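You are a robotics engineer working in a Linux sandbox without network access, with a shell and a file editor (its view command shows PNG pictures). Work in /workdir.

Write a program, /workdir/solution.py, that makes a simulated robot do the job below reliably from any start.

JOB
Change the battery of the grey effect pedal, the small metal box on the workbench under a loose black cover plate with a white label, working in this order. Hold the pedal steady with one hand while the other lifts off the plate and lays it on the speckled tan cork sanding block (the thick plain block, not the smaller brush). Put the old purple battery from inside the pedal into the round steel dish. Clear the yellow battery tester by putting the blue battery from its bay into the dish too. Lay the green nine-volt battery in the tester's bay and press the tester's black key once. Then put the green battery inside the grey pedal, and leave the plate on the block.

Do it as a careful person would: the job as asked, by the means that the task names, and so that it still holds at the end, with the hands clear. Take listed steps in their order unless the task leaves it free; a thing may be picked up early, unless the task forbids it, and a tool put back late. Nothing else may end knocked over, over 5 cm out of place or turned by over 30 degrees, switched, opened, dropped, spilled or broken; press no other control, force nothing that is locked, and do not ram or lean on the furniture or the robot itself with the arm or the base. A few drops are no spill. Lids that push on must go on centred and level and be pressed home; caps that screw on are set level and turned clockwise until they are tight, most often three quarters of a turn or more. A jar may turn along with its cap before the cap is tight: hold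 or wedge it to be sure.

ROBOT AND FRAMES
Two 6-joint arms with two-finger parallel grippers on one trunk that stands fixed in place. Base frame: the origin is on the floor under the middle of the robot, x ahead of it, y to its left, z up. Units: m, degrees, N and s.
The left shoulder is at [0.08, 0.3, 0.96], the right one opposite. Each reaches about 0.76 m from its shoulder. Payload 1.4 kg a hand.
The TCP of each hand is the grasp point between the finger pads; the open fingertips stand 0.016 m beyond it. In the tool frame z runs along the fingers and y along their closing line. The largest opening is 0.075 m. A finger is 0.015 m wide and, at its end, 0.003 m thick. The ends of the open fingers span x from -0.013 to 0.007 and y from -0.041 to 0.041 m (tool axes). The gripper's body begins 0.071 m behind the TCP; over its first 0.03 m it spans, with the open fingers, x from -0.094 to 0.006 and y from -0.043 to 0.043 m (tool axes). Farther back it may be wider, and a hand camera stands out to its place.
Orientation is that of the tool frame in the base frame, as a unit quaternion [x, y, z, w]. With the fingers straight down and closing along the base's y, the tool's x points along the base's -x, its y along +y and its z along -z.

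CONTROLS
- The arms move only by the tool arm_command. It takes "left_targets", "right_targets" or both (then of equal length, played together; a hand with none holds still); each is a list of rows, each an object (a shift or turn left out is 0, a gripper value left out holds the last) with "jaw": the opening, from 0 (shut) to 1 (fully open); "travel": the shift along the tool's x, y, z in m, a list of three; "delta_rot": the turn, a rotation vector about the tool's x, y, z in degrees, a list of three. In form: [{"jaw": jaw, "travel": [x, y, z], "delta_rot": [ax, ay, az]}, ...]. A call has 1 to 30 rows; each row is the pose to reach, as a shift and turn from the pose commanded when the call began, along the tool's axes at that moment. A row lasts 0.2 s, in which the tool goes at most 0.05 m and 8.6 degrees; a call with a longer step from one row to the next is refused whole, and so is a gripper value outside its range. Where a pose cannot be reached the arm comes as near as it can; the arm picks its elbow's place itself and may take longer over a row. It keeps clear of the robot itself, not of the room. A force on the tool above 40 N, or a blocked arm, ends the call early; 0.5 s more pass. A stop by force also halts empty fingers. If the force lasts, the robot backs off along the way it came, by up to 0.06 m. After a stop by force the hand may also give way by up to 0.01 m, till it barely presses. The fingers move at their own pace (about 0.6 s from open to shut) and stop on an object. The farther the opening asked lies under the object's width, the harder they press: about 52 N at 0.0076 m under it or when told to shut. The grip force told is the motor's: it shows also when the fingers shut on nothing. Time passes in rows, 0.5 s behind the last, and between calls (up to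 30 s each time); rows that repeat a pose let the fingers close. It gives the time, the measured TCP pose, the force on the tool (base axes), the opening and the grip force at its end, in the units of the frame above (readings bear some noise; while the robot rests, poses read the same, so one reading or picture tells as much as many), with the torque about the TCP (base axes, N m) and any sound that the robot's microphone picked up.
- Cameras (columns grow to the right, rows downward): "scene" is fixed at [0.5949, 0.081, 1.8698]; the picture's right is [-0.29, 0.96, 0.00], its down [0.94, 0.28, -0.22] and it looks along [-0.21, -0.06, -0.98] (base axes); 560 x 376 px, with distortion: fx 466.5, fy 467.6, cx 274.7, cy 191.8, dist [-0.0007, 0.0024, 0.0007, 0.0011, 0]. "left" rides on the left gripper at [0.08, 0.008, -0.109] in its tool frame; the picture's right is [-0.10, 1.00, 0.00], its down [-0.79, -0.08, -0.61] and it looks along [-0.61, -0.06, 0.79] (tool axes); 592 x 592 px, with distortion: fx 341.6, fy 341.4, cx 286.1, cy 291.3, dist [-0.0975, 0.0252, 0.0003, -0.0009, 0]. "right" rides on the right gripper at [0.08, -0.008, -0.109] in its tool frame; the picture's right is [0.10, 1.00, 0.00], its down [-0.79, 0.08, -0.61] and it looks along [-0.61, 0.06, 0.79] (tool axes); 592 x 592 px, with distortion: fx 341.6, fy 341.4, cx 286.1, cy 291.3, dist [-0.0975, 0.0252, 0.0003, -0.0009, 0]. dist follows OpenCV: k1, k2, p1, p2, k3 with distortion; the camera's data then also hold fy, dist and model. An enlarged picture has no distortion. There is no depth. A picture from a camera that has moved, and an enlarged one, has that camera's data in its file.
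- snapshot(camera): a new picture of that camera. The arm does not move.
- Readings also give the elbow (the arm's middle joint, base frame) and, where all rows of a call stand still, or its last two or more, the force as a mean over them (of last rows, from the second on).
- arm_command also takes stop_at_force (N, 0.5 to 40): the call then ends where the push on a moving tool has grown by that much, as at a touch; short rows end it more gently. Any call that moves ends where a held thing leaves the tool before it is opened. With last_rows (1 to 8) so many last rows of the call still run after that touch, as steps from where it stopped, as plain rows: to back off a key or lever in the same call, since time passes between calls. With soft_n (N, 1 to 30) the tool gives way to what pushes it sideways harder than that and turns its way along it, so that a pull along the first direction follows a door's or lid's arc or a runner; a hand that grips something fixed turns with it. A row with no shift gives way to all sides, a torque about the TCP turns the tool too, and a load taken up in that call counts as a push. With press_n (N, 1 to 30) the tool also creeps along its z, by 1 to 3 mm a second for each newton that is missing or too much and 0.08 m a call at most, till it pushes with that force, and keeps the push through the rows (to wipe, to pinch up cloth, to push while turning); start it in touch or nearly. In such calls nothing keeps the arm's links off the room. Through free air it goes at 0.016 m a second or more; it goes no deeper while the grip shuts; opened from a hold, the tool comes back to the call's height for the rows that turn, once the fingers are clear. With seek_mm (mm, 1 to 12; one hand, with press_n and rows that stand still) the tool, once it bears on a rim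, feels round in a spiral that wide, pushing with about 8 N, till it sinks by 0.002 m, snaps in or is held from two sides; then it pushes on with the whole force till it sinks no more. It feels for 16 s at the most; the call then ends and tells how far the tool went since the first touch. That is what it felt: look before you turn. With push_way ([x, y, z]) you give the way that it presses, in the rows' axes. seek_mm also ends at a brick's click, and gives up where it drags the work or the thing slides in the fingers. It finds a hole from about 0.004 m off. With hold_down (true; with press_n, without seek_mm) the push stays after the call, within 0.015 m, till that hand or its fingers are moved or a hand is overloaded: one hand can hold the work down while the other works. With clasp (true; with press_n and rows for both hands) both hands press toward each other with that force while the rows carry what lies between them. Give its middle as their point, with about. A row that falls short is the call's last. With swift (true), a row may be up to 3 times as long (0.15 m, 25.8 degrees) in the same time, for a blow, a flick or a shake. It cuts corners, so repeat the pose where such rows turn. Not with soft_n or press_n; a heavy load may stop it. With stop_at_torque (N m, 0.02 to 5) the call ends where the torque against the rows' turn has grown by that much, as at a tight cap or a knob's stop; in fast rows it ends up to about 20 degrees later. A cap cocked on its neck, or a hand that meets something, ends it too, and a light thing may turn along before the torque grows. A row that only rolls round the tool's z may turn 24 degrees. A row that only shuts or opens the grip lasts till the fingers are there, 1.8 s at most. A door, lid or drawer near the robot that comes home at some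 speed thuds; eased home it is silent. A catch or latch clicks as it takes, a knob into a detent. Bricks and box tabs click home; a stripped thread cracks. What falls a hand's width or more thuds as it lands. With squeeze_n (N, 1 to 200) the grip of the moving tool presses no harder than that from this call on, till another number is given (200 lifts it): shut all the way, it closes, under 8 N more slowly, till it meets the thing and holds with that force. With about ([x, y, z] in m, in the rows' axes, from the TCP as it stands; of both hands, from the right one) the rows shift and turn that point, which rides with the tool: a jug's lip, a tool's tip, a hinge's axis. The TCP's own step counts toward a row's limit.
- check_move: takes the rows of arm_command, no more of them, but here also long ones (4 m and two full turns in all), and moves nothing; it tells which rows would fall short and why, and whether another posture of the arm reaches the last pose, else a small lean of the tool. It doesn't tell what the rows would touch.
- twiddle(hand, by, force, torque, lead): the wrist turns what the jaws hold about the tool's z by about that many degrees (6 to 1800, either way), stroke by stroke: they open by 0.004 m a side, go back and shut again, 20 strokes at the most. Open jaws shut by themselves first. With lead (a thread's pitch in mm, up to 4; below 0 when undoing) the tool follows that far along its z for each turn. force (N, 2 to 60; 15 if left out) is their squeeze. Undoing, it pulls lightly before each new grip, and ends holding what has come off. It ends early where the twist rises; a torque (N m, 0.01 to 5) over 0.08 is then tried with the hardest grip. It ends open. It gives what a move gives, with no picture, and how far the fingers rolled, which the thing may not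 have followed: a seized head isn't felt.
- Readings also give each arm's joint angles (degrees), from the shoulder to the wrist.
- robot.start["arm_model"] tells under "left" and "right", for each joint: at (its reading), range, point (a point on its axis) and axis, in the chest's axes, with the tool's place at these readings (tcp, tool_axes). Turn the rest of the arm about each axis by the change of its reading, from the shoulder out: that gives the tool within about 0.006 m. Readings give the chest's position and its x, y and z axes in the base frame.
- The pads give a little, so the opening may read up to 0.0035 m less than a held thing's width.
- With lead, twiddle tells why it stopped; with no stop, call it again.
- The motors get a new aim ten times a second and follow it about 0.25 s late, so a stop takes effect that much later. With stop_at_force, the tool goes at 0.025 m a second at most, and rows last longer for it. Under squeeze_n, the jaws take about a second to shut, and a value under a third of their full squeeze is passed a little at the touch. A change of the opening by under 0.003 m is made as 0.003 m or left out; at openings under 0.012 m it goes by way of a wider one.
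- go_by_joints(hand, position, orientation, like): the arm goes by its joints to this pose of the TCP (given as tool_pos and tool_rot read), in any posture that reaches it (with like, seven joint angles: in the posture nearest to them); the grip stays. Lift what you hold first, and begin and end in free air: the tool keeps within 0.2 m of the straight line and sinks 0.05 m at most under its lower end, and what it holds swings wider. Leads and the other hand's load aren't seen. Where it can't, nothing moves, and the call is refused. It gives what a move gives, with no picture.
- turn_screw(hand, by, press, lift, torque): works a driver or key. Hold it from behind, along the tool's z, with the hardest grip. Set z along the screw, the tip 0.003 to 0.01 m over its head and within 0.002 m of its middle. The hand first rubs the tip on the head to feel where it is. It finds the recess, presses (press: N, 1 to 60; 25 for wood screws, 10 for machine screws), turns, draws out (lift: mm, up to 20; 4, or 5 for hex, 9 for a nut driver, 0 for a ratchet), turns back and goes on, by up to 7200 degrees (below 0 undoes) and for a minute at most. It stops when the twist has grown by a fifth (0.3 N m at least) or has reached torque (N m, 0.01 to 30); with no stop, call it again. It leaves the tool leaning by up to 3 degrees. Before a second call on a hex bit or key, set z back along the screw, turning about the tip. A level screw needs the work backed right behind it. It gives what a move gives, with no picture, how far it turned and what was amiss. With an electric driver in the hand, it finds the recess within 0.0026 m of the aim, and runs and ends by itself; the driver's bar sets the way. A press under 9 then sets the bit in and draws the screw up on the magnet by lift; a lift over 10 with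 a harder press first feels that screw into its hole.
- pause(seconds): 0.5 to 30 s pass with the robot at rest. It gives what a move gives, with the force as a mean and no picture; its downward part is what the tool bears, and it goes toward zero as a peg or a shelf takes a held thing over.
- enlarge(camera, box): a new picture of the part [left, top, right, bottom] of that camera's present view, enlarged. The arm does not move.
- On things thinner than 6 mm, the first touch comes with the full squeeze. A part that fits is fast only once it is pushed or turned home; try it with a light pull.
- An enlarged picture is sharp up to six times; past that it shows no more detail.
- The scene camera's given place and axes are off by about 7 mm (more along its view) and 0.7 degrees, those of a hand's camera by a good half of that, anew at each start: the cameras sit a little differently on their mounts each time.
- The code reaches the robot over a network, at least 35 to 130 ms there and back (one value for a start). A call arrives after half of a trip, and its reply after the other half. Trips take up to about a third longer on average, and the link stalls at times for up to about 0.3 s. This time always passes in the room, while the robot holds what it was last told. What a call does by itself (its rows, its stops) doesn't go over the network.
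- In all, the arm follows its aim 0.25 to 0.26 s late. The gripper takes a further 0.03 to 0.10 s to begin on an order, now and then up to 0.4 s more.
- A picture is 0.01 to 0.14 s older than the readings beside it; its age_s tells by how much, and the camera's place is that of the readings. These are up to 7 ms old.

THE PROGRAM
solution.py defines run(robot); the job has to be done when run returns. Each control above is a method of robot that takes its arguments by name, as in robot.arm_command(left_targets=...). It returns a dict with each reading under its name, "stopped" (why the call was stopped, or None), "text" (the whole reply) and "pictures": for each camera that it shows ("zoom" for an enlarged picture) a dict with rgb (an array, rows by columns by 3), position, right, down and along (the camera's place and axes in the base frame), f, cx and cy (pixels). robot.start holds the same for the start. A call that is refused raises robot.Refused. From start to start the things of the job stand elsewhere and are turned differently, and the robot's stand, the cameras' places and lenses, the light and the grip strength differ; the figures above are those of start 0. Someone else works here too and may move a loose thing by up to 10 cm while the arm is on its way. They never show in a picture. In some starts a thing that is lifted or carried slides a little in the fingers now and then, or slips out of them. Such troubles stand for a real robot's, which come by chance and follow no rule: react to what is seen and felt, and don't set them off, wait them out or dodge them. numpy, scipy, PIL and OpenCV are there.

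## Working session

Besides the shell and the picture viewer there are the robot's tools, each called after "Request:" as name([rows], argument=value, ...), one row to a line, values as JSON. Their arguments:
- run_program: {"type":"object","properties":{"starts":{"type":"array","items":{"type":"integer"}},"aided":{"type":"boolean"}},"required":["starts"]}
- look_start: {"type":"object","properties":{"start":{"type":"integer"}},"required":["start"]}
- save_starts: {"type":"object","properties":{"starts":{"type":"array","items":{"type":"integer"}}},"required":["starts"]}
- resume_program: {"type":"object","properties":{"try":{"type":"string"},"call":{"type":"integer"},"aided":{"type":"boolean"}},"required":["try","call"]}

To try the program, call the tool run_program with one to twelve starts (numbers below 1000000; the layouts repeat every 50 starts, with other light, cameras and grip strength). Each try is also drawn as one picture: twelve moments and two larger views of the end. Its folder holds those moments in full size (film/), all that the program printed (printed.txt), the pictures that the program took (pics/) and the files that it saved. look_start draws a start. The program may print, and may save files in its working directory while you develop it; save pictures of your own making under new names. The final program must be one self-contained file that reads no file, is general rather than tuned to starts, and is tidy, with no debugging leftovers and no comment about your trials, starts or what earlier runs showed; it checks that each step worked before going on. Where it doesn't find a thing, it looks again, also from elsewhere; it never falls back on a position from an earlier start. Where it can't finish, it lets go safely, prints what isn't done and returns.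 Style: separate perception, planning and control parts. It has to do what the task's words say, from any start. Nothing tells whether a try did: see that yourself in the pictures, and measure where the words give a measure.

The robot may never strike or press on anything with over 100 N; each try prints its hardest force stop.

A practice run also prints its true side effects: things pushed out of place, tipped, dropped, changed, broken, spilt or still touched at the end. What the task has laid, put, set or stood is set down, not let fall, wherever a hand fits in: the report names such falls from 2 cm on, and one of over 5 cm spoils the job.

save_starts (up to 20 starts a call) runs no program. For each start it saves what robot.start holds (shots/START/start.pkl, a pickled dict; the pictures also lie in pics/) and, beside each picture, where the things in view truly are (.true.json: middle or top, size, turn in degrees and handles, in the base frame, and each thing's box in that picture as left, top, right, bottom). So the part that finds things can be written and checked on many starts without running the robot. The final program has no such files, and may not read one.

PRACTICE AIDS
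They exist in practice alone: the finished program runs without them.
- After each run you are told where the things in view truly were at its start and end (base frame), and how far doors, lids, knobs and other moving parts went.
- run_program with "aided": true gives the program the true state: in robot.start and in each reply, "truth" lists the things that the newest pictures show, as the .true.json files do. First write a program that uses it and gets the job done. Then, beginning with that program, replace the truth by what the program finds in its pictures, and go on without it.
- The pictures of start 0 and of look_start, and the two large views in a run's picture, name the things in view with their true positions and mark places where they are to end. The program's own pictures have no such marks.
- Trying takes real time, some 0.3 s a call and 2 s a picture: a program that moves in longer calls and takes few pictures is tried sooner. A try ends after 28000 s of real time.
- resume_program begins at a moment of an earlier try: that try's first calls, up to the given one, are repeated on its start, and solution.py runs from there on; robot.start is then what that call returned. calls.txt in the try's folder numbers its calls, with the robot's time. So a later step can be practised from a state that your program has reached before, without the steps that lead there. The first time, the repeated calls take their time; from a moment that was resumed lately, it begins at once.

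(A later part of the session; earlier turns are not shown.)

```bash
cd /workdir; cat src/41_goals.py src/42_grasps.py
```

```text
# ======================================================================================
# Planning: where things are to go
# ======================================================================================

class Goal:
    """Where a thing may be set down, in the frame of an anchor, and whether it is there.

    It may be let go tilted (degrees) or a little high (mm), at a cost. `flat` asks for a thing
    that lies on its broad face.
    """

    tilts, drops, tolerance, flat = (-16, -8, 8, 16), (0, 3, 6), 1.0 * MM, False

    def __init__(self, scene, anchor):
        self.scene, self.anchor, self._spots = scene, anchor, None

    def forget(self):
        self._spots = None

    def spots(self, thing):
        """Costs and poses of the thing at the moment of letting go."""
        if self._spots is None:
            costs, spots = [], []
            leans = [(0, 0), *itertools.product(self.tilts, (0, 1))]
            for (cost, rest), (tilt, axis) in itertools.product(self.rests(thing), leans):
                spot = rest @ Pose(R=turn(upright(thing.at(rest))[0].R[:, axis], tilt))
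                sunk = lowest(thing.shape.balls, rest) - lowest(thing.shape.balls, spot)
                costs += [cost + (tilt / 12) ** 2 + drop / 6 for drop in self.drops]
                spots += [spot.raised(sunk + drop * MM) for drop in self.drops]
            self._spots = np.array(costs), Pose.stack(spots)
        return self._spots

    @staticmethod
    def lying(thing, x, y, floor, yaw):
        """The thing with the same face up as now, and its length turned by `yaw`."""
        axes, half = upright(thing)
        length = axes.R[np.argmax(np.abs(axes.R[:, :2]) @ half[:2]), :2]
        yaw -= math.degrees(math.atan2(length[1], length[0]))
        return Pose((x, y, floor + half[2]), turn(Z, yaw)) @ axes.inverse()

    def crowding(self, thing, rest, room):
        """A cost that grows as the thing comes within `room` of others."""
        gap = clearance(thing.shape.balls, self.anchor.pose @ rest,
                        self.scene.standing(thing, self.anchor), room, floor=False)
        return 2 * (1 - gap / room) ** 2 if gap > 2 * MM else np.inf

    def offset(self, thing):
        return self.anchor.pose.local(thing.pose.p)


class OnBlock(Goal):
    tilts, drops, tolerance = (-5, 5), (0,), 2.0 * MM

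    def rests(self, thing):
        for yaw, x, y in itertools.product(range(0, 360, 30), (0, -10, 10), (0, -3, 3)):
            rest = self.lying(thing, x * MM, y * MM, self.anchor.shape.extent[2], yaw)
            cost = (yaw % 180 > 0) * 2.5 + abs(x) / 12 + abs(y) / 8 + self.crowding(thing, rest, 0.01)
            if cost < np.inf:
                yield cost, rest

    def met(self, thing):
        return (np.abs(self.offset(thing) - Z * 0.0165) < [0.03, 0.018, 0.006]).all()


class InDish(Goal):
    drops, tolerance = (0,), 3 * MM

    def rests(self, thing):
        places = [(0, 0)] + [26 * MM * turn(Z, angle)[:2, 0] for angle in range(0, 360, 45)]
        for (x, y), yaw in itertools.product(places, range(0, 360, 30)):
            rest = self.lying(thing, x, y, DishShape.BOTTOM * MM, yaw)
            far = np.linalg.norm(rest(thing.shape.balls[:, :3])[:, :2], axis=1).max()
            cost = (max(0, 1 - (DishShape.FLOOR * MM - far) / 0.012) + 1.5 * (x == y == 0)
                    + self.crowding(thing, rest, 0.015))
            if cost < np.inf:
                yield cost, rest

    def met(self, thing):
        offset = self.offset(thing)
        return np.linalg.norm(offset[:2]) < DishShape.FLOOR * MM - 0.006 and offset[2] < 0.02


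class InBay(Goal):
    tilts, flat = (-7, 7), True

    def rests(self, thing):
        """Best with the terminals toward the tester's contacts."""
        return [(0.0, self.lying(thing, *BAY, 0)), (9.0, self.lying(thing, *BAY, 180))]

    def met(self, thing):
        return (np.abs(self.offset(thing) - BAY - Z * 0.0085) < [0.007, 0.007, 0.003]).all()


class InPedal(Goal):
    flat = True

    def rests(self, thing):
        """Best the same way round as the old battery lay."""
        return [(cost + abs(skew) / 10, self.lying(thing, *COMPARTMENT, yaw + skew))
                for cost, yaw in ((0.0, -90), (1.0, 90)) for skew in (0, -10, 10, -20, 20)]

    def met(self, thing):
        return (np.abs(self.offset(thing) - Z * 0.002) < [0.05, 0.026, 0.008]).all()


class OnBench(Goal):
    """Bare places (cost, xy, yaw) at which to change the grip or the hand."""

    tilts, drops, tolerance = (-8, 8), (0,), 3 * MM

    def __init__(self, scene, places):
        super().__init__(scene, Thing("bench", None, Pose(Z * BENCH)))
        self.places = places

    def rests(self, thing):
        for cost, xy, yaw in self.places:
            rest = self.lying(thing, *xy, 0, yaw)
            cost += self.crowding(thing, rest, 0.012)
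            if cost < np.inf:
                yield cost, rest


class RolledFlat(OnBench):
    """Bare places at which to lay a thing that stands on a narrow face onto a broad one."""

    tilts = (-28, -14, 14, 28)

    def rests(self, thing):
        for side in (0, 180):
            yield from super().rests(thing.at(Pose(thing.pose.p, turn(X, side))))
# ======================================================================================
# Planning: grasps, places and routes
# ======================================================================================

SAFE_HEIGHT = BENCH + 0.062
TIP = np.array([0.75, 0.0, 16.0]) * MM
Move = collections.namedtuple("Move", "cost hand anchor tool opening")
Move.__doc__ = "A tool pose in the frame of the thing `anchor`, and the opening to go with it."


@functools.lru_cache(None)
def fingertips(pitch, depth, level):
    """The tool pose whose fingers reach `depth` below z = 0, centred on x = 0 at z = -level."""
    R = lean(0, pitch)
    outline = np.array([(6.5, 0, -40), (6.5, 0, 16), (-5, 0, 16), (-49, 0, -32)]) * MM @ R.T
    height = -depth - outline[:, 2].min()
    above = outline[:, 2] + height + level
    crossings = [np.interp(0, sorted(above[k:k + 2]), outline[k:k + 2, 0][np.argsort(above[k:k + 2])])
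                 for k in range(3) if above[k] * above[k + 1] < 0]
    return Pose((-np.mean(crossings), 0, height), R)


def upright(thing):
    """A turn that renames the thing's axes so that z points up, and its half sizes then."""
    up = int(np.argmax(np.abs(thing.pose.R[2])))
    order = [(up + 1) % 3, (up + 2) % 3, up]
    R = np.eye(3)[:, order] * ([1, 1, 1] if thing.pose.R[2, up] > 0 else [1, -1, -1])
    return Pose(R=R), thing.shape.extent[order]


def grasps(thing, skews=(0,), few=False):
    """Ways to take a box from above: their costs, and the tool's poses in the box's frame."""
    axes, half = upright(thing)
    thin, costs, grips = half[2] < 3 * MM, [], []
    depths = {9: 0, 7: 0.3, 2.5: 3} if thin else {7: 0.3} if few else {11: 0, 8: 0.15, 6: 0.5, 4.5: 1.0}
    for quarter, skew in itertools.product(range(4), skews):
        length, width = half[quarter % 2], 2 * half[1 - quarter % 2]
        if width > OPENING - 2 * MM:
            continue
        frame = axes @ Pose(R=turn(Z, 90 * quarter + skew))
        shifts = np.arange(-52, 53, 2) if thin else (0, -7, 7) if length > 0.02 and not few else (0,)
        for pitch, (depth, cost), shift in itertools.product(range(-30, 60, 5), depths.items(), shifts):
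            tool = fingertips(pitch, depth * MM, min(half[2], depth * MM / 2))
            # Swung far ahead, the hand's camera has only a grazing view.
            costs.append(cost + (pitch / 50) ** 2 + (max(0, pitch - 30) / 12) ** 2 + abs(skew) / 12
                         + (0.012 if thin else 0.04) * abs(shift))
            grips.append(frame @ tool.shifted((shift * MM, 0, half[2])))
    return np.array(costs), Pose.stack(grips)


def seated(grip):
    """A grip once the shutting fingers have centred the thing and turned it square to them."""
    seat = grip.inverse()
    axis = seat.R[:, np.argmax(np.abs(seat.R[1]))]
    square = Rotation.align_vectors([Y], [axis * np.sign(axis[1])])[0].as_matrix()
    return Pose(seat.p * [1, 0, 1], square @ seat.R).inverse()


def width_at(thing, grip):
    return 2 * thing.shape.extent[np.argmax(np.abs(grip.R[:, 1]))]


def openings(thing, grip, spares):
    return {min(OPENING, round(width_at(thing, grip) + spare * MM, 3)) for spare in spares}


def lowest(balls, pose):
    return (pose(balls[:, :3])[:, 2] - balls[:, 3]).min()


class Planner:
    """Chooses tool poses that an arm reaches with room around the hand."""

    RELAY = 2.5

    def __init__(self, scene):
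        self.scene, self.setbacks, self.places = scene, [], []

    def headroom(self, pose, balls, *but):
        """How far to raise a pose for its balls to be over everything near it."""
        return max(0.0, self.scene.skyline(pose.p, 0.04, *but) + 6 * MM - lowest(balls, pose))

    def lift(self, thing, pose):
        return max(0.02, self.headroom(pose, thing.shape.balls, thing))

    @staticmethod
    def strain(hand, tools, lift):
        """The cost of nearing the arm's limits at each pose or on the way up from it."""
        margin = np.minimum(*(hand.calibration.solve(tools.raised(z))[1] for z in (0, lift)))
        return np.where(margin > 4, np.maximum(22 - margin, 0) ** 2 / 220, np.inf)

    def wariness(self, tools):
        """The cost of being like a tool pose that led to a mishap."""
        return sum(2.5 * np.exp(-((tools.p - failed.p) ** 2).sum(-1) / 0.02 ** 2
                                - ((tools.R - failed.R) ** 2).sum((-2, -1)) / 0.3)
                   for failed in self.setbacks)

    def ranked(self, hand, anchor, costs, tools, lift, obstacles, widths, limit=np.inf):
        """Moves in the order of their cost, which grows as the gaps beside the hand narrow.

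        `tools` are in the anchor's frame; `widths(tool)` gives the openings to choose from.
        """
        placed = anchor.pose @ tools
        costs, ready = costs + self.strain(hand, placed, lift) + self.wariness(placed), []
        for k in np.argsort(costs)[:400]:
            while ready and ready[0][0] <= costs[k]:
                yield heapq.heappop(ready)[2]
            if costs[k] >= limit:
                break
            options = [(np.inf, 0)]
            for opening in widths(tools[k]):
                balls = hand_balls(opening, hand.sign)
                gap = clearance(balls, placed[k].raised(3 * MM), obstacles, 7 * MM) / MM
                if gap > 0.7 and clearance(balls, placed[k], obstacles, MM) > -0.2 * MM:
                    options.append((costs[k] + (7 - gap) ** 2 / 12, opening))
            cost, opening = min(options)
            if cost < limit and any(thing.spine for thing in obstacles):
                way = Pose.stack([placed[k].raised(z) for z in (0, lift + 0.02)])
                cost += max(hand.drive.model.jostling(q, obstacles) for q in hand.calibration.solve(way)[0])
            if cost < limit:
                heapq.heappush(ready, (cost, k, Move(cost, hand, anchor, tools[k], opening)))
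        for _, _, move in sorted(ready):
            yield move

    def skews(self, thing):
        """The angles by which a battery has room to turn as the fingers shut on it."""
        others = self.scene.standing(thing)

        def has_room(angle):
            turned = Pose(thing.pose.p, turn(Z, angle) @ thing.pose.R).raised(3 * MM)
            return clearance(thing.shape.balls, turned, others, floor=False) > 1.5 * MM
        return [0] + [angle for angle in (-20, -10, 10, 20) if thing.shape.colour and has_room(angle)]

    def picks(self, hand, thing, costs, grips, screens=(), limit=np.inf):
        obstacles = [t for t in self.scene.standing() if t.name != thing.name] + [thing, *screens]
        return self.ranked(hand, thing, costs, grips, self.lift(thing, thing.pose), obstacles,
                           lambda grip: openings(thing, grip, (5, 9, 14, 20)), limit)

    def place(self, hand, thing, grip, goal, screens=(), limit=np.inf):
        """The best way to set down a thing held at `grip` (the tool's pose in its frame)."""
        costs, spots = goal.spots(thing)
        if not len(costs):
            return None
        lift = self.lift(thing, goal.anchor.pose @ spots[0])
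        return next(self.ranked(hand, goal.anchor, costs, spots @ grip, lift,
                                self.scene.standing(thing) + list(screens),
                                lambda _: openings(thing, grip, (4, 10)), limit), None)

    def transfer(self, hands, thing, goal, screens=(), least_lean=0):
        """The best pick that also lets the hand set the thing down at the goal, or None."""
        choice, limit, (costs, grips) = None, np.inf, grasps(thing, self.skews(thing))
        costs[-(thing.pose @ grips).R[:, 2, 2] > math.cos(math.radians(least_lean))] = np.inf
        for hand in hands:
            for pick in self.picks(hand, thing, costs, grips, screens):
                if pick.cost >= limit:
                    break
                place = self.place(hand, thing, seated(pick.tool), goal, screens, limit - pick.cost)
                if place:
                    limit = pick.cost + place.cost
                    choice = pick._replace(cost=limit)
        return choice

    def stops(self, near=None):
        """Bare places on the bench, in all headings; if `near` a place, only the best few."""
        places = [(4 * max(0, 1 - room / 0.06) + (0 if near is None else 8 * np.linalg.norm(xy - near[:2])), xy)
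                  for xy, room in self.places]
        places = sorted(places, key=lambda place: place[0])[:None if near is None else 24]
        return [(cost, xy, yaw) for cost, xy in places for yaw in range(0, 360, 30)]

    def relay(self, hands, thing, goal, limit):
        """A stop on the bench that gets the thing to the goal in two carries, or None.

        The first carry may have begun.
        """
        costs, grips = grasps(thing, few=True)
        carrier = next((hand for hand in hands if hand.load is thing), None)
        if carrier:
            costs, grips = np.r_[costs, np.inf], Pose.stack([*grips, carrier.grip])
        legs = np.full((2, len(hands), len(costs)), np.inf)
        for (h, hand), k in itertools.product(enumerate(hands), np.flatnonzero(costs < np.inf)):
            first = carrier is None and next(self.picks(hand, thing, costs[k:k + 1], grips[k:k + 1]), None)
            second = self.place(hand, thing, grips[k], goal, limit=8)
            legs[:, h, k] = first.cost if first else np.inf, costs[k] + second.cost if second else np.inf
        if carrier:
            legs[0, hands.index(carrier), -1] = 0.0
        stops, bench = self.stops(), OnBench(self.scene, [])
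        if not stops:
            return None
        rests = Pose.stack([bench.lying(thing, *xy, 0, yaw) for _, xy, yaw in stops])
        placed = bench.anchor.pose @ rests
        strains = np.array([self.strain(hand, placed[:, None] @ grips, 0.03) for hand in hands])
        bounds = [self.RELAY + stop[0] for stop in stops] + (legs[:, :, None] + strains).min((1, 3)).sum(0)
        choice = None
        for k in np.argsort(bounds)[:250]:
            if bounds[k] >= limit:
                break
            cost = self.RELAY + stops[k][0] + bench.crowding(thing, rests[k], 0.012)
            for leg in legs:
                moves = [next(self.picks(hand, thing.at(placed[k]), leg[h], grips, limit=limit - cost), None)
                         for h, hand in enumerate(hands) if cost < limit]
                cost += min([move.cost for move in moves if move], default=np.inf)
            if cost < limit:
                limit, choice = cost, OnBench(self.scene, [stops[k]])
        return choice

    def next_carry(self, hands, thing, goal, detours):
        """The pick to make next and its goal, which may be a stop on the way; or None."""
        if goal.flat and abs(thing.pose.R[2, 2]) < 0.7 and detours < 3:
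            stop = RolledFlat(self.scene, self.stops(thing.pose.p))
            pick = self.transfer(hands, thing, stop)
            if pick:
                return pick, stop
        goal.forget()
        pick = self.transfer(hands, thing, goal)
        limit = np.inf if pick is None else pick.cost - 2 * detours
        if thing.shape.colour and limit > 6:
            stop = self.relay(hands, thing, goal, limit)
            if stop is None and pick is None:
                stop = OnBench(self.scene, self.stops(np.array([0.45, 0.0])))
            first = stop and self.transfer(hands, thing, stop)
            if first:
                return first, stop
        return pick and (pick, goal)

    def set_down(self, hands, carrier, stop, goal, screens):
        """Where and how the carrier can put its load: as planned, or else as best it can."""
        thing = carrier.load
        choices = (lambda: stop, lambda: goal,
                   lambda: thing.shape.colour and self.relay(hands, thing, goal, np.inf),
                   lambda: OnBench(self.scene, self.stops(thing.pose.p)))
        for choice in filter(None, (choose() for choose in choices)):
            choice.forget()
            move = self.place(carrier, thing, carrier.grip, choice, screens)
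            if move:
                return move, choice
        return None

    def hold(self, hand, pick):
        """A pinch on the pedal's wall that leaves the other hand room for its pick."""
        spots = [((56.2 * sx, 32.2 * sy), math.degrees(math.atan2(sy, sx)) + skew, (skew / 20) ** 2)
                 for sx, sy, skew in itertools.product((1, -1), (1, -1), (-24, -16, -8, 0, 8, 16, 24))]
        spots += [((59.5 * sx, y), skew, 0.3 + (skew / 10) ** 2)
                  for sx, y, skew in itertools.product((1, -1), range(-16, 17, 8), (-10, 0, 10))]
        costs, tools = [], []
        for (xy, heading, cost), way, pitch, depth in itertools.product(
                spots, (90, -90), range(10, 60, 5), (9, 7)):
            costs.append(cost + (pitch / 60) ** 2 + (9 - depth) / 4)
            tools.append(Pose(np.array([*xy, 24]) * MM, turn(Z, heading + way))
                         @ fingertips(pitch, depth * MM, 0.0))
        other = [pick.hand.obstacle((pick.anchor.pose @ pick.tool).raised(z), pick.opening) for z in (0, 0.05)]
        return next(self.ranked(hand, self.scene.pedal, np.array(costs), Pose.stack(tools), 0.02,
                                self.scene.standing() + other, lambda _: (0.018, 0.022, 0.026)), None)

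    def hold_and_pick(self, hands, goal):
        """The best pair of a hold on the pedal and a pick of the plate, or None."""
        plate, choice, limit = self.scene.plate, None, np.inf
        goal.forget()
        for hand, holder in itertools.permutations(hands):
            crossing = 1.5 * (hand.sign * goal.anchor.pose.p[1] < 0)
            for least_lean in (0, 28, 38, 48):
                draft = self.transfer([hand], plate, goal, least_lean=least_lean)
                if draft is None or crossing + draft.cost + 1 > limit:
                    break
                hold = self.hold(holder, draft)
                pick = hold and self.transfer([hand], plate, goal,
                                              [holder.obstacle(hold.anchor.pose @ hold.tool, 0.01)])
                if pick and crossing + hold.cost + pick.cost < limit:
                    choice, limit = (hold, pick), crossing + hold.cost + pick.cost
        return choice

    def press(self, hand):
        """The shut fingertips on the middle of the tester's key."""
        tester = self.scene.tester
        yaws, pitches = np.mgrid[-60:61:15, 5:50:5].reshape(2, -1)
        tools = Pose.stack([Pose(KEY, turn(Z, yaw - tester.pose.yaw)) @ fingertips(pitch, 0.0, -MM)
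                            for yaw, pitch in zip(yaws, pitches)])
        return next(self.ranked(hand, tester, (pitches / 30) ** 2 + (yaws / 150) ** 2, tools, 0.02,
                                self.scene.standing(tester), lambda _: (0.0,)), None)

    @staticmethod
    def viewpoint(hand, point, distance, swing=0.0, screens=()):
        """Joint angles from which the hand's camera has a good look at a point, or None."""
        bearing = math.degrees(math.atan2(*(point - hand.drive.model.points[0])[1::-1]))
        for share, pitch in itertools.product((1, 0), range(0, 45, 4)):
            R = lean(0.6 * bearing + share * swing, pitch)
            tool = Pose(point - R @ [0.028, 0, distance], R)
            q, margin = hand.calibration.solve(
                tool.raised(max(0, SAFE_HEIGHT + 0.015 - lowest(hand.balls(), tool))))
            if margin > 10 and hand.drive.model.jostling(q, screens) < 2:
                return q
        return None

    @staticmethod
    def route(hand, goal, screens):
        """Joint waypoints to a place above `goal`, raised at the shoulder till the way is clear."""
        balls = hand.balls()

        def risen(q, height):
            while lowest(balls, hand.calibration.pose(q)) < height and q[1] > -60:
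                q = q - np.eye(6)[1] * 0.4
            return q
        for height in SAFE_HEIGHT + np.arange(16) * 0.008:
            a, b = risen(hand.drive.q, height), risen(goal, height)
            poses = [hand.calibration.pose(a + (b - a) * share) for share in np.linspace(0, 1, 15)]
            if all(lowest(balls, pose) > SAFE_HEIGHT - 2 * MM
                   and clearance(balls, pose, screens) > 4 * MM for pose in poses[1:-1]):
                break
        return [a, b, risen(goal, SAFE_HEIGHT)]
```

```bash
cd /workdir; cat src/60_drive.py src/62_hand.py src/64_lookout.py
```

```text
# ======================================================================================
# Control: driving the joints
# ======================================================================================

class Mishap(Exception):
    """Something went otherwise than planned; the step can be tried again."""


class Slip(Mishap):
    """A load left the fingers."""


class Misplaced(Mishap):
    """A thing is not where the plan had it."""


class Stuck(Exception):
    """The job cannot go on."""


class Drive:
    """Moves one arm's joints to where they are wanted, allowing for their friction.

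    A joint rests short of its command by `PLAY`, on the side it came from, plus a `bias`.
    """

    PLAY = np.array([0.15, 0.5, 0.4, 0.33, 0.2, 0.2])

    def __init__(self, robot, side):
        self.robot, self.side = robot, side
        chest = Pose(robot.start["chest position"], np.array(robot.start["chest axes"]).T)
        self.model = Kinematics(robot.start["arm_model"][side], chest)
        self.lag, self.bias, self.sounds = np.zeros(6), np.zeros(6), []
        self.tool = self.q = self.opening = None
        self.read(robot.start)

    def read(self, reply):
        def get(name):
            return reply[f"{self.side}_{name}"]
        self.tool = Pose(get("tool_pos"), Rotation.from_quat(get("tool_rot")).as_matrix())
        q = np.array(get("joint angles"))[self.model.joints]
        tool, slopes = self.model.slopes(q)
        self.q = q + np.linalg.pinv(slopes[:3]) @ (self.tool.p - tool.p)
        self.opening = get("gripper_width")
        self.sounds.append(str(reply.get("heard", "")))

    def _commands(self, path, speed):
        """Joint commands, one for each row, that lead along the path."""
        lag, start, commands = self.lag, self.q, []
        for goal in path:
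            way = goal - start
            poses = [self.model.forward(start + way * share)[0] for share in np.linspace(0, 1, 7)]
            shift, angle = 6 * np.max([a.gap(b) for a, b in zip(poses, poses[1:])], 0)
            count = max(1, math.ceil(shift / (0.2 * speed)), math.ceil(angle / 5.5))
            slack = self.bias + np.sign(way) * self.PLAY - lag
            lag = lag + np.clip(slack, -2 * np.abs(way), 2 * np.abs(way))
            if way.any():
                commands += [start + way * share + lag for share in np.r_[1:count + 1, count] / count]
            start = goal
        return commands

    def _play(self, commands, jaw=None, **options):
        """One call with a row for each joint command, and one more for the jaw if given."""
        last = self.q + self.lag
        origin = self.model.forward(last)[0].inverse()
        steps = [origin @ self.model.forward(command)[0] for command in commands]
        rows = [{"travel": s.p.tolist(), "delta_rot": np.degrees(rotvec(s.R)).tolist()} for s in steps]
        if jaw is not None:
            rows.append({**(rows[-1] if rows else {}), "jaw": jaw})
        reply = self.robot.arm_command(**{f"{self.side}_targets": rows}, **options)
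        self.read(reply)
        stopped = reply["stopped"] or next((key for key in reply if "out of reach" in key), None)
        self.lag = self.bias.copy() if stopped else [last, *commands][-1] - self.q
        return stopped

    def follow(self, path, speed=0.15, free=True):
        """Go through joint waypoints; gives the reason if the arm stopped early."""
        last_way = path[-1] - (self.q if len(path) == 1 else path[-2])
        commands = self._commands(path, speed)
        for first in range(0, len(commands), 30):
            stopped = self._play(commands[first:first + 30])
            if stopped:
                return stopped
        if free:
            self.bias += 0.6 * (np.abs(last_way) > 0.5) * np.clip(path[-1] - self.q, -1, 1)
        return None

    def jaws(self, opening, squeeze=None, relax=False):
        """Work the fingers; with `relax` the arm first stops pushing on what it touches."""
        eased = self.q + self.bias + np.clip(self.lag - self.bias, -0.6 * self.PLAY, 0.6 * self.PLAY)
        self._play([eased] * 2 * relax, float(np.clip(opening / OPENING, 0, 1)),
                   **({"squeeze_n": squeeze} if squeeze else {}))


# ======================================================================================
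# Control: a hand with its camera
# ======================================================================================

class Hand:
    """Moves a gripper in true coordinates, and knows what it holds."""

    def __init__(self, robot, side):
        self.robot, self.side, self.sign = robot, side, 1 if side == "left" else -1
        self.drive = Drive(robot, side)
        self.calibration = Calibration(self.drive.model)
        self.mount = self.drive.tool.inverse() @ View(robot.start["pictures"][side]).pose
        self.gains = None
        self.load = self.grip = self.firm_grip = None

    @property
    def pose(self):
        return self.calibration.pose(self.drive.q)

    def balls(self):
        balls = hand_balls(round(self.drive.opening, 3), self.sign)
        if self.load is None:
            return balls
        load = self.load.shape.balls
        return np.vstack([balls, np.c_[self.grip.local(load[:, :3]), load[:, 3]]])

    def tip_balls(self):
        """The points of the fingers and of their load."""
        balls = self.balls()
        return balls[balls[:, 3] == 0]

    def obstacle(self, pose=None, opening=None):
        """This hand as a thing to keep away from, as it is or as it will be."""
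        q = self.drive.q if pose is None else self.calibration.solve(pose)[0]
        return Thing(f"{self.side} hand", hand_shape(opening or self.drive.opening, self.sign),
                     self.calibration.pose(q), self.drive.model.spine(q))

    # Seeing

    def calibrate_mount(self):
        """Fix the camera's place on the hand by where it sees the fingertips."""
        view = View(self.robot.enlarge(camera=self.side, box=[156, 150, 426, 420])["pictures"]["zoom"])
        view.pose = self.drive.tool.inverse() @ view.pose
        fingers = Thing("fingers", fingers_shape(self.drive.opening), Pose())
        fit = Fit(view, spread(4.5 * MM, 0.35), [(fingers, spread(0, 0))]).search()
        if fit.quality(fingers) < 0.65:
            return False
        self.mount = fit.camera
        return True

    def view(self):
        picture = self.robot.snapshot(camera=self.side)["pictures"][self.side]
        view = View(picture, 1.0 if self.gains is None else self.gains)
        view.pose = self.pose @ self.mount
        balls = hand_balls(round(self.drive.opening, 3), self.sign)
        fingers, body = balls[:, 3] == 0, (balls[:, 3] > 0) & (balls[:, 0] < 0) & (balls[:, 2] > -0.1)
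        for part in (fingers & (balls[:, 1] > 0), fingers & (balls[:, 1] < 0), body):
            view.cover(self.pose(balls[part, :3]), balls[part, 3] + 1.5 * MM)
        if self.gains is None:
            self.gains = view.balance()
        return view

    def check_grip(self, view, others):
        """Measure how the load sits in the fingers: it may slide and swing between them."""
        load = self.load.at(self.pose @ self.firm_grip.inverse())
        slopes = np.kron(np.eye(2), self.pose.R)
        slopes[:3, 3:] = np.cross(self.pose.R.T, load.pose.p - self.pose(TIP)).T
        fits = []
        for slide, swing in ((1.2 * MM, 2), (5 * MM, 12)):
            play = np.diag(np.r_[slide, 0.8 * MM, slide, np.radians([1.5, swing, 1.5])] ** 2)
            fits.append(Fit(view, spread(0, 0), [(load, slopes @ play @ slopes.T)], others).search(12, 2))
            if fits[0].quality(load) > 0.88 and fits[0].cost < 12:
                break
        firm, loose = (fit.quality(load) - 0.01 * fit.cost for fit in (fits[0], fits[-1]))
        fit = fits[-1] if loose > firm + 0.12 else fits[0]
        if fit.quality(load) > 0.5:
            self.load.pose = fit.pose_of(load)
            self.grip = self.load.pose.inverse() @ self.pose
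            if fit is not fits[0]:
                self.firm_grip = self.grip

    def hide_in(self, view):
        """Mark this arm as hiding part of another camera's picture."""
        joints, balls = self.drive.model.forward(self.drive.q)[1], self.balls()
        for k in range(1, 4):
            view.cover(joints[k:k + 2], np.full(2, 0.045))
        for part in (balls[:, 2] > -0.06, (balls[:, 2] <= -0.06) & (balls[:, 0] < 0), balls[:, 0] >= 0.02):
            view.cover(self.pose(balls[part, :3]), balls[part, 3] + 4 * MM)

    # Moving

    def angles(self, pose):
        q, margin = self.calibration.solve(pose)
        if margin < 0.5:
            raise Mishap(f"the {self.side} arm does not reach there")
        return q

    def follow(self, path, speed, free=True):
        stopped = self.drive.follow(path, speed, free)
        if self.load is not None:
            self.load.pose = self.pose @ self.grip.inverse()
            if stopped:
                self.drive.jaws(0.0)
            if not self.has_load():
                lost = self._let_go(TUMBLED)
                raise Slip(f"the {lost.name} slipped out of the {self.side} hand", lost)
        if stopped:
            raise Mishap(f"the {self.side} arm stopped ({stopped})")

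    def go(self, pose, speed=0.06, free=True):
        """Move the tool along a straight line."""
        count = math.ceil(max(self.pose.gap(pose)[0], MM) / 0.025)
        way = [self.angles(self.pose.toward(pose, (k + 1) / count)) for k in range(count)]
        self.follow(way, speed, free)

    def rise(self, by, speed=0.06):
        """Straight up as far as the arm reaches, else up at the shoulder."""
        goal = self.pose.raised(by)
        if self.calibration.solve(goal)[1] > 2:
            self.go(goal, speed)
        else:
            self.follow([self.drive.q - np.eye(6)[1] * by / 0.008], speed)

    def miss(self, goal):
        """How far the tool is from a goal: across the fingers, along them, in height, in heading."""
        across = unit(goal.R[:, 1] * [1, 1, 0])
        error, along = goal.p - self.pose.p, np.cross(across, Z)
        return np.array([error @ across, error @ along, error[2],
                         math.degrees(math.asin(self.pose.R[:, 1] @ along))])

    def trim(self, goal, tolerance):
        """Small sideways corrections, made at the wrist, where friction matters least."""
        for _ in range(4):
            miss = self.miss(goal)[[0, 1, 3]]
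            if (np.abs(miss) < 0.6 * np.array([tolerance, 1.5 * tolerance, 1.2])).all():
                return
            across = unit(goal.R[:, 1] * [1, 1, 0])
            slopes = self.drive.model.slopes(self.drive.q)[1][:, 3:]
            slopes = np.array([across @ slopes[:3] / MM, np.cross(across, Z) @ slopes[:3] / MM,
                               np.degrees(slopes[5])])
            step = np.linalg.solve(slopes.T @ slopes + 0.05 * np.eye(3),
                                   slopes.T @ (miss * [1 / MM, 1 / MM, 1]))
            self.follow([self.drive.q + np.r_[0, 0, 0, 0.9 * np.clip(step, -2, 2)]], 0.03, free=False)

    def steer(self, goal, tolerance):
        """Bring the tool closer to a goal; tells whether it was there already."""
        miss, angle = np.abs(self.miss(goal)), self.pose.gap(goal)[1]
        if (miss < [tolerance, 1.5 * tolerance + 0.5 * MM, 4 * MM, 1.2 + tolerance / MM / 2]).all() and angle < 4:
            return True
        if miss[:3].max() > 4 * MM or angle > 3:
            self.go(goal)
        self.trim(goal, tolerance)
        return False

    def lower(self, point, push=0.0, slack=2 * MM):
        """Down to a point in the present attitude; gives how far above it the tool ends.

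        The arm is soft: aiming `push` lower only makes sure of a touch.
        """
        R, short = self.pose.R, 0.0
        for _ in range(2):
            self.go(Pose(point - Z * (push + min(short, 5 * MM)), R), 0.025, free=False)
            short = self.pose.p[2] - point[2]
            if short < slack:
                break
        return short

    # Gripping

    def _let_go(self, doubt):
        thing, self.load, self.grip, self.firm_grip = self.load, None, None, None
        thing.held, thing.doubt, thing.trust = False, doubt, 0.0
        return thing

    def open(self, opening):
        if self.load is not None:
            self._let_go(TOUCHED)
            self.drive.jaws(opening, relax=True)
        elif abs(opening - self.drive.opening) > 1.5 * MM:
            self.drive.jaws(opening)

    def has_load(self):
        return -7 * MM < self.drive.opening - width_at(self.load, self.grip) < 4 * MM

    def take(self, thing, squeeze):
        """Shut the fingers on a thing."""
        opening = self.drive.opening
        self.drive.jaws(0.0, squeeze)
        self.load, self.grip = thing, seated(thing.pose.inverse() @ self.pose)
        if not self.has_load():
            self._let_go(TUMBLED)
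            self.drive.jaws(opening)
            raise Mishap(f"the {self.side} hand missed the {thing.name}")
        # A battery held by its ends is shorter where the fingers are over its terminals.
        missing = max(0.0, width_at(thing, self.grip) - self.drive.opening - MM)
        self.grip = self.firm_grip = self.grip.shifted(-X * abs(self.grip.R[0, 1]) * missing / 2)
        thing.held = True


# ======================================================================================
# Control: both hands, and getting the cameras to where they see
# ======================================================================================

class Crew:
    """The two hands, which keep out of each other's way."""

    def __init__(self, robot, planner):
        self.planner, self.holder = planner, None
        self.left, self.right = self.hands = Hand(robot, "left"), Hand(robot, "right")

    def free(self):
        return [hand for hand in self.hands if hand is not self.holder]

    def idle(self):
        return [hand for hand in self.free() if hand.load is None]

    def carrier(self):
        return next((hand for hand in self.hands if hand.load is not None), None)

    def fixed(self):
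        """The hand that stays where it is, as an obstacle."""
        return [self.holder.obstacle()] if self.holder else []

    def screens(self, hand):
        return [other.obstacle() for other in self.hands if other is not hand]

    def travel(self, hand, q):
        """Over everything to a place above `q`, once the other hand is out of the way."""
        self.park(*(other for other in self.idle() if other is not hand))
        self._travel(hand, q)

    def _travel(self, hand, q):
        route = self.planner.route(hand, q, self.screens(hand))
        hand.follow(route, 0.15 if hand.load is None else 0.11)

    def park(self, *hands):
        for hand in hands:
            rest = Pose((0.27, 0.34 * hand.sign, 1.06), lean(0, 15))
            if hand.pose.gap(rest)[0] > 0.04:
                self._travel(hand, hand.angles(rest))

    def withdraw(self, hand):
        """Straight up till the fingers and their load are over the things around them."""
        height = self.planner.headroom(hand.pose, hand.tip_balls())
        if height > 0:
            hand.rise(height + 2 * MM)


class Lookout:
    """Takes pictures and keeps the scene and the hands' calibrations up to date."""

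    SWEEP = [(0.44, 0.12), (0.44, -0.12), (0.56, 0.2), (0.56, -0.2), (0.42, 0.32), (0.42, -0.32),
             (0.54, 0.02), (0.54, -0.02), (0.64, 0.3), (0.64, -0.3), (0.62, 0.08), (0.62, -0.08)]

    def __init__(self, robot, scene, planner, crew):
        self.robot, self.scene, self.planner, self.crew = robot, scene, planner, crew
        self.gains, self.last = None, None

    def look(self, hand, *wanted):
        """One picture from a hand: it places the hand, its load and the things in view.

        Gives the things that it shows; those `wanted` or missing are sought all over it.
        """
        scene, view, screens = self.scene, hand.view(), self.crew.screens(hand)
        if hand.load is not None:
            hand.check_grip(view, scene.standing())
            screens.append(hand.load)
        camera_spread = hand.calibration.expect(hand.drive.q, view.pose)
        fit, seen, missing = scene.track(view, camera_spread, screens)
        camera, found = fit.camera if fit else view.pose, []
        for thing in scene.things:
            if thing in missing:
                thing.doubt, thing.trust = thing.doubt + ROUGH, min(thing.trust, 0.62)
            quality = fit.quality(thing) if thing in seen else 0.0
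            if thing in missing or thing in wanted and quality < 0.8 + 0.06 * (thing.trust < 0.86):
                least = min(0.85, max(thing.trust, 0.62 * (thing not in wanted)) + 0.05)
                found.append(scene.find(thing, view, camera, screens, max(least, quality + 0.05)))
        if any(found):
            fit, seen, _ = scene.track(view, camera_spread, screens)
        if fit:
            hand.calibration.learn(hand.drive.q, fit)
            self.last = view, fit.camera
        if hand.load is not None:
            hand.load.pose = hand.pose @ hand.grip.inverse()
        return seen

    def survey(self):
        """A picture from the fixed camera, with the idle hands out of it; gives what it shows."""
        scene = self.scene
        self.crew.park(*self.crew.idle())
        view = View(self.robot.snapshot(camera="scene")["pictures"]["scene"],
                    1.0 if self.gains is None else self.gains)
        for hand in self.crew.hands:
            hand.hide_in(view)
        if self.gains is None:
            self.gains = view.balance()
        fit, seen, _ = scene.track(view, spread(3 * MM, 0.2), close=False)
        camera = fit.camera if fit else view.pose
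        if len(self.crew.idle()) == 2:
            self.planner.places = scene.bare_places(view, camera)
        return seen + [thing for thing in scene.exposed() if thing not in seen
                       and scene.find(thing, view, camera, least=0.68 * thing.measured)]

    def look_at(self, point, thing, distance, swing=0.0, hand=None):
        """Look at a point with the given hand or the nearer one; tells if the thing is seen."""
        carrier = self.crew.carrier()
        viewers = [carrier] if carrier else self.crew.free()
        for viewer in sorted(viewers, key=lambda h: (h is not hand, -h.sign * point[1])):
            q = self.planner.viewpoint(viewer, point, distance, swing, self.crew.fixed())
            if q is not None:
                self.crew.travel(viewer, q)
                return thing in self.look(viewer, thing)
        return False

    def inspect(self, thing, hand=None):
        """Measure a thing from close by, seeking it all over the bench if need be."""
        for point, distance, swing in self._leads(thing):
            if self.look_at(point, thing, distance, swing, hand):
                if (np.linalg.norm(thing.pose.p - point) < 0.04 and distance < 0.15
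                        or self.look_at(thing.pose.p, thing, 0.105, 0.0, hand)):
                    if thing in self.scene.batteries:
                        self.scene.read_print(thing, *self.last)
                    return
        raise Stuck(f"the {thing.name} cannot be found")

    def _leads(self, thing):
        """Points to look at, each with a distance and a swing of the hand."""
        if thing.pose is not None:
            yield thing.pose.p, 0.105, 0
            thing.doubt, thing.trust = thing.doubt + ROUGH, 0.0
        self.survey()
        for distance, swing in ((0.105, 0), (0.13, 50), (0.09, -50)):
            if thing.pose is not None:
                yield thing.pose.p, distance, swing
        for swing, (x, y) in itertools.product((0, 45), self.SWEEP):
            yield np.array([x, y, BENCH]), 0.16, swing

    def get_ready(self):
        """Raise the hands, find the things from above, and calibrate each hand's camera."""
        crew = self.crew
        for hand in crew.hands:
            if hand.pose.p[2] < 0.98:
                hand.go(Pose((0.28, 0.3 * hand.sign, 1.0), lean(0, 4)), 0.12)
        self.survey()
        for hand in crew.hands:
            for x, y in ((0.46, 0.1), (0.5, 0.24), (0.46, 0.34)):
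                crew.travel(hand, self.planner.viewpoint(hand, np.array([x, y * hand.sign, BENCH]), 0.16))
                if hand.calibrate_mount():
                    break
            self.look(hand)
```

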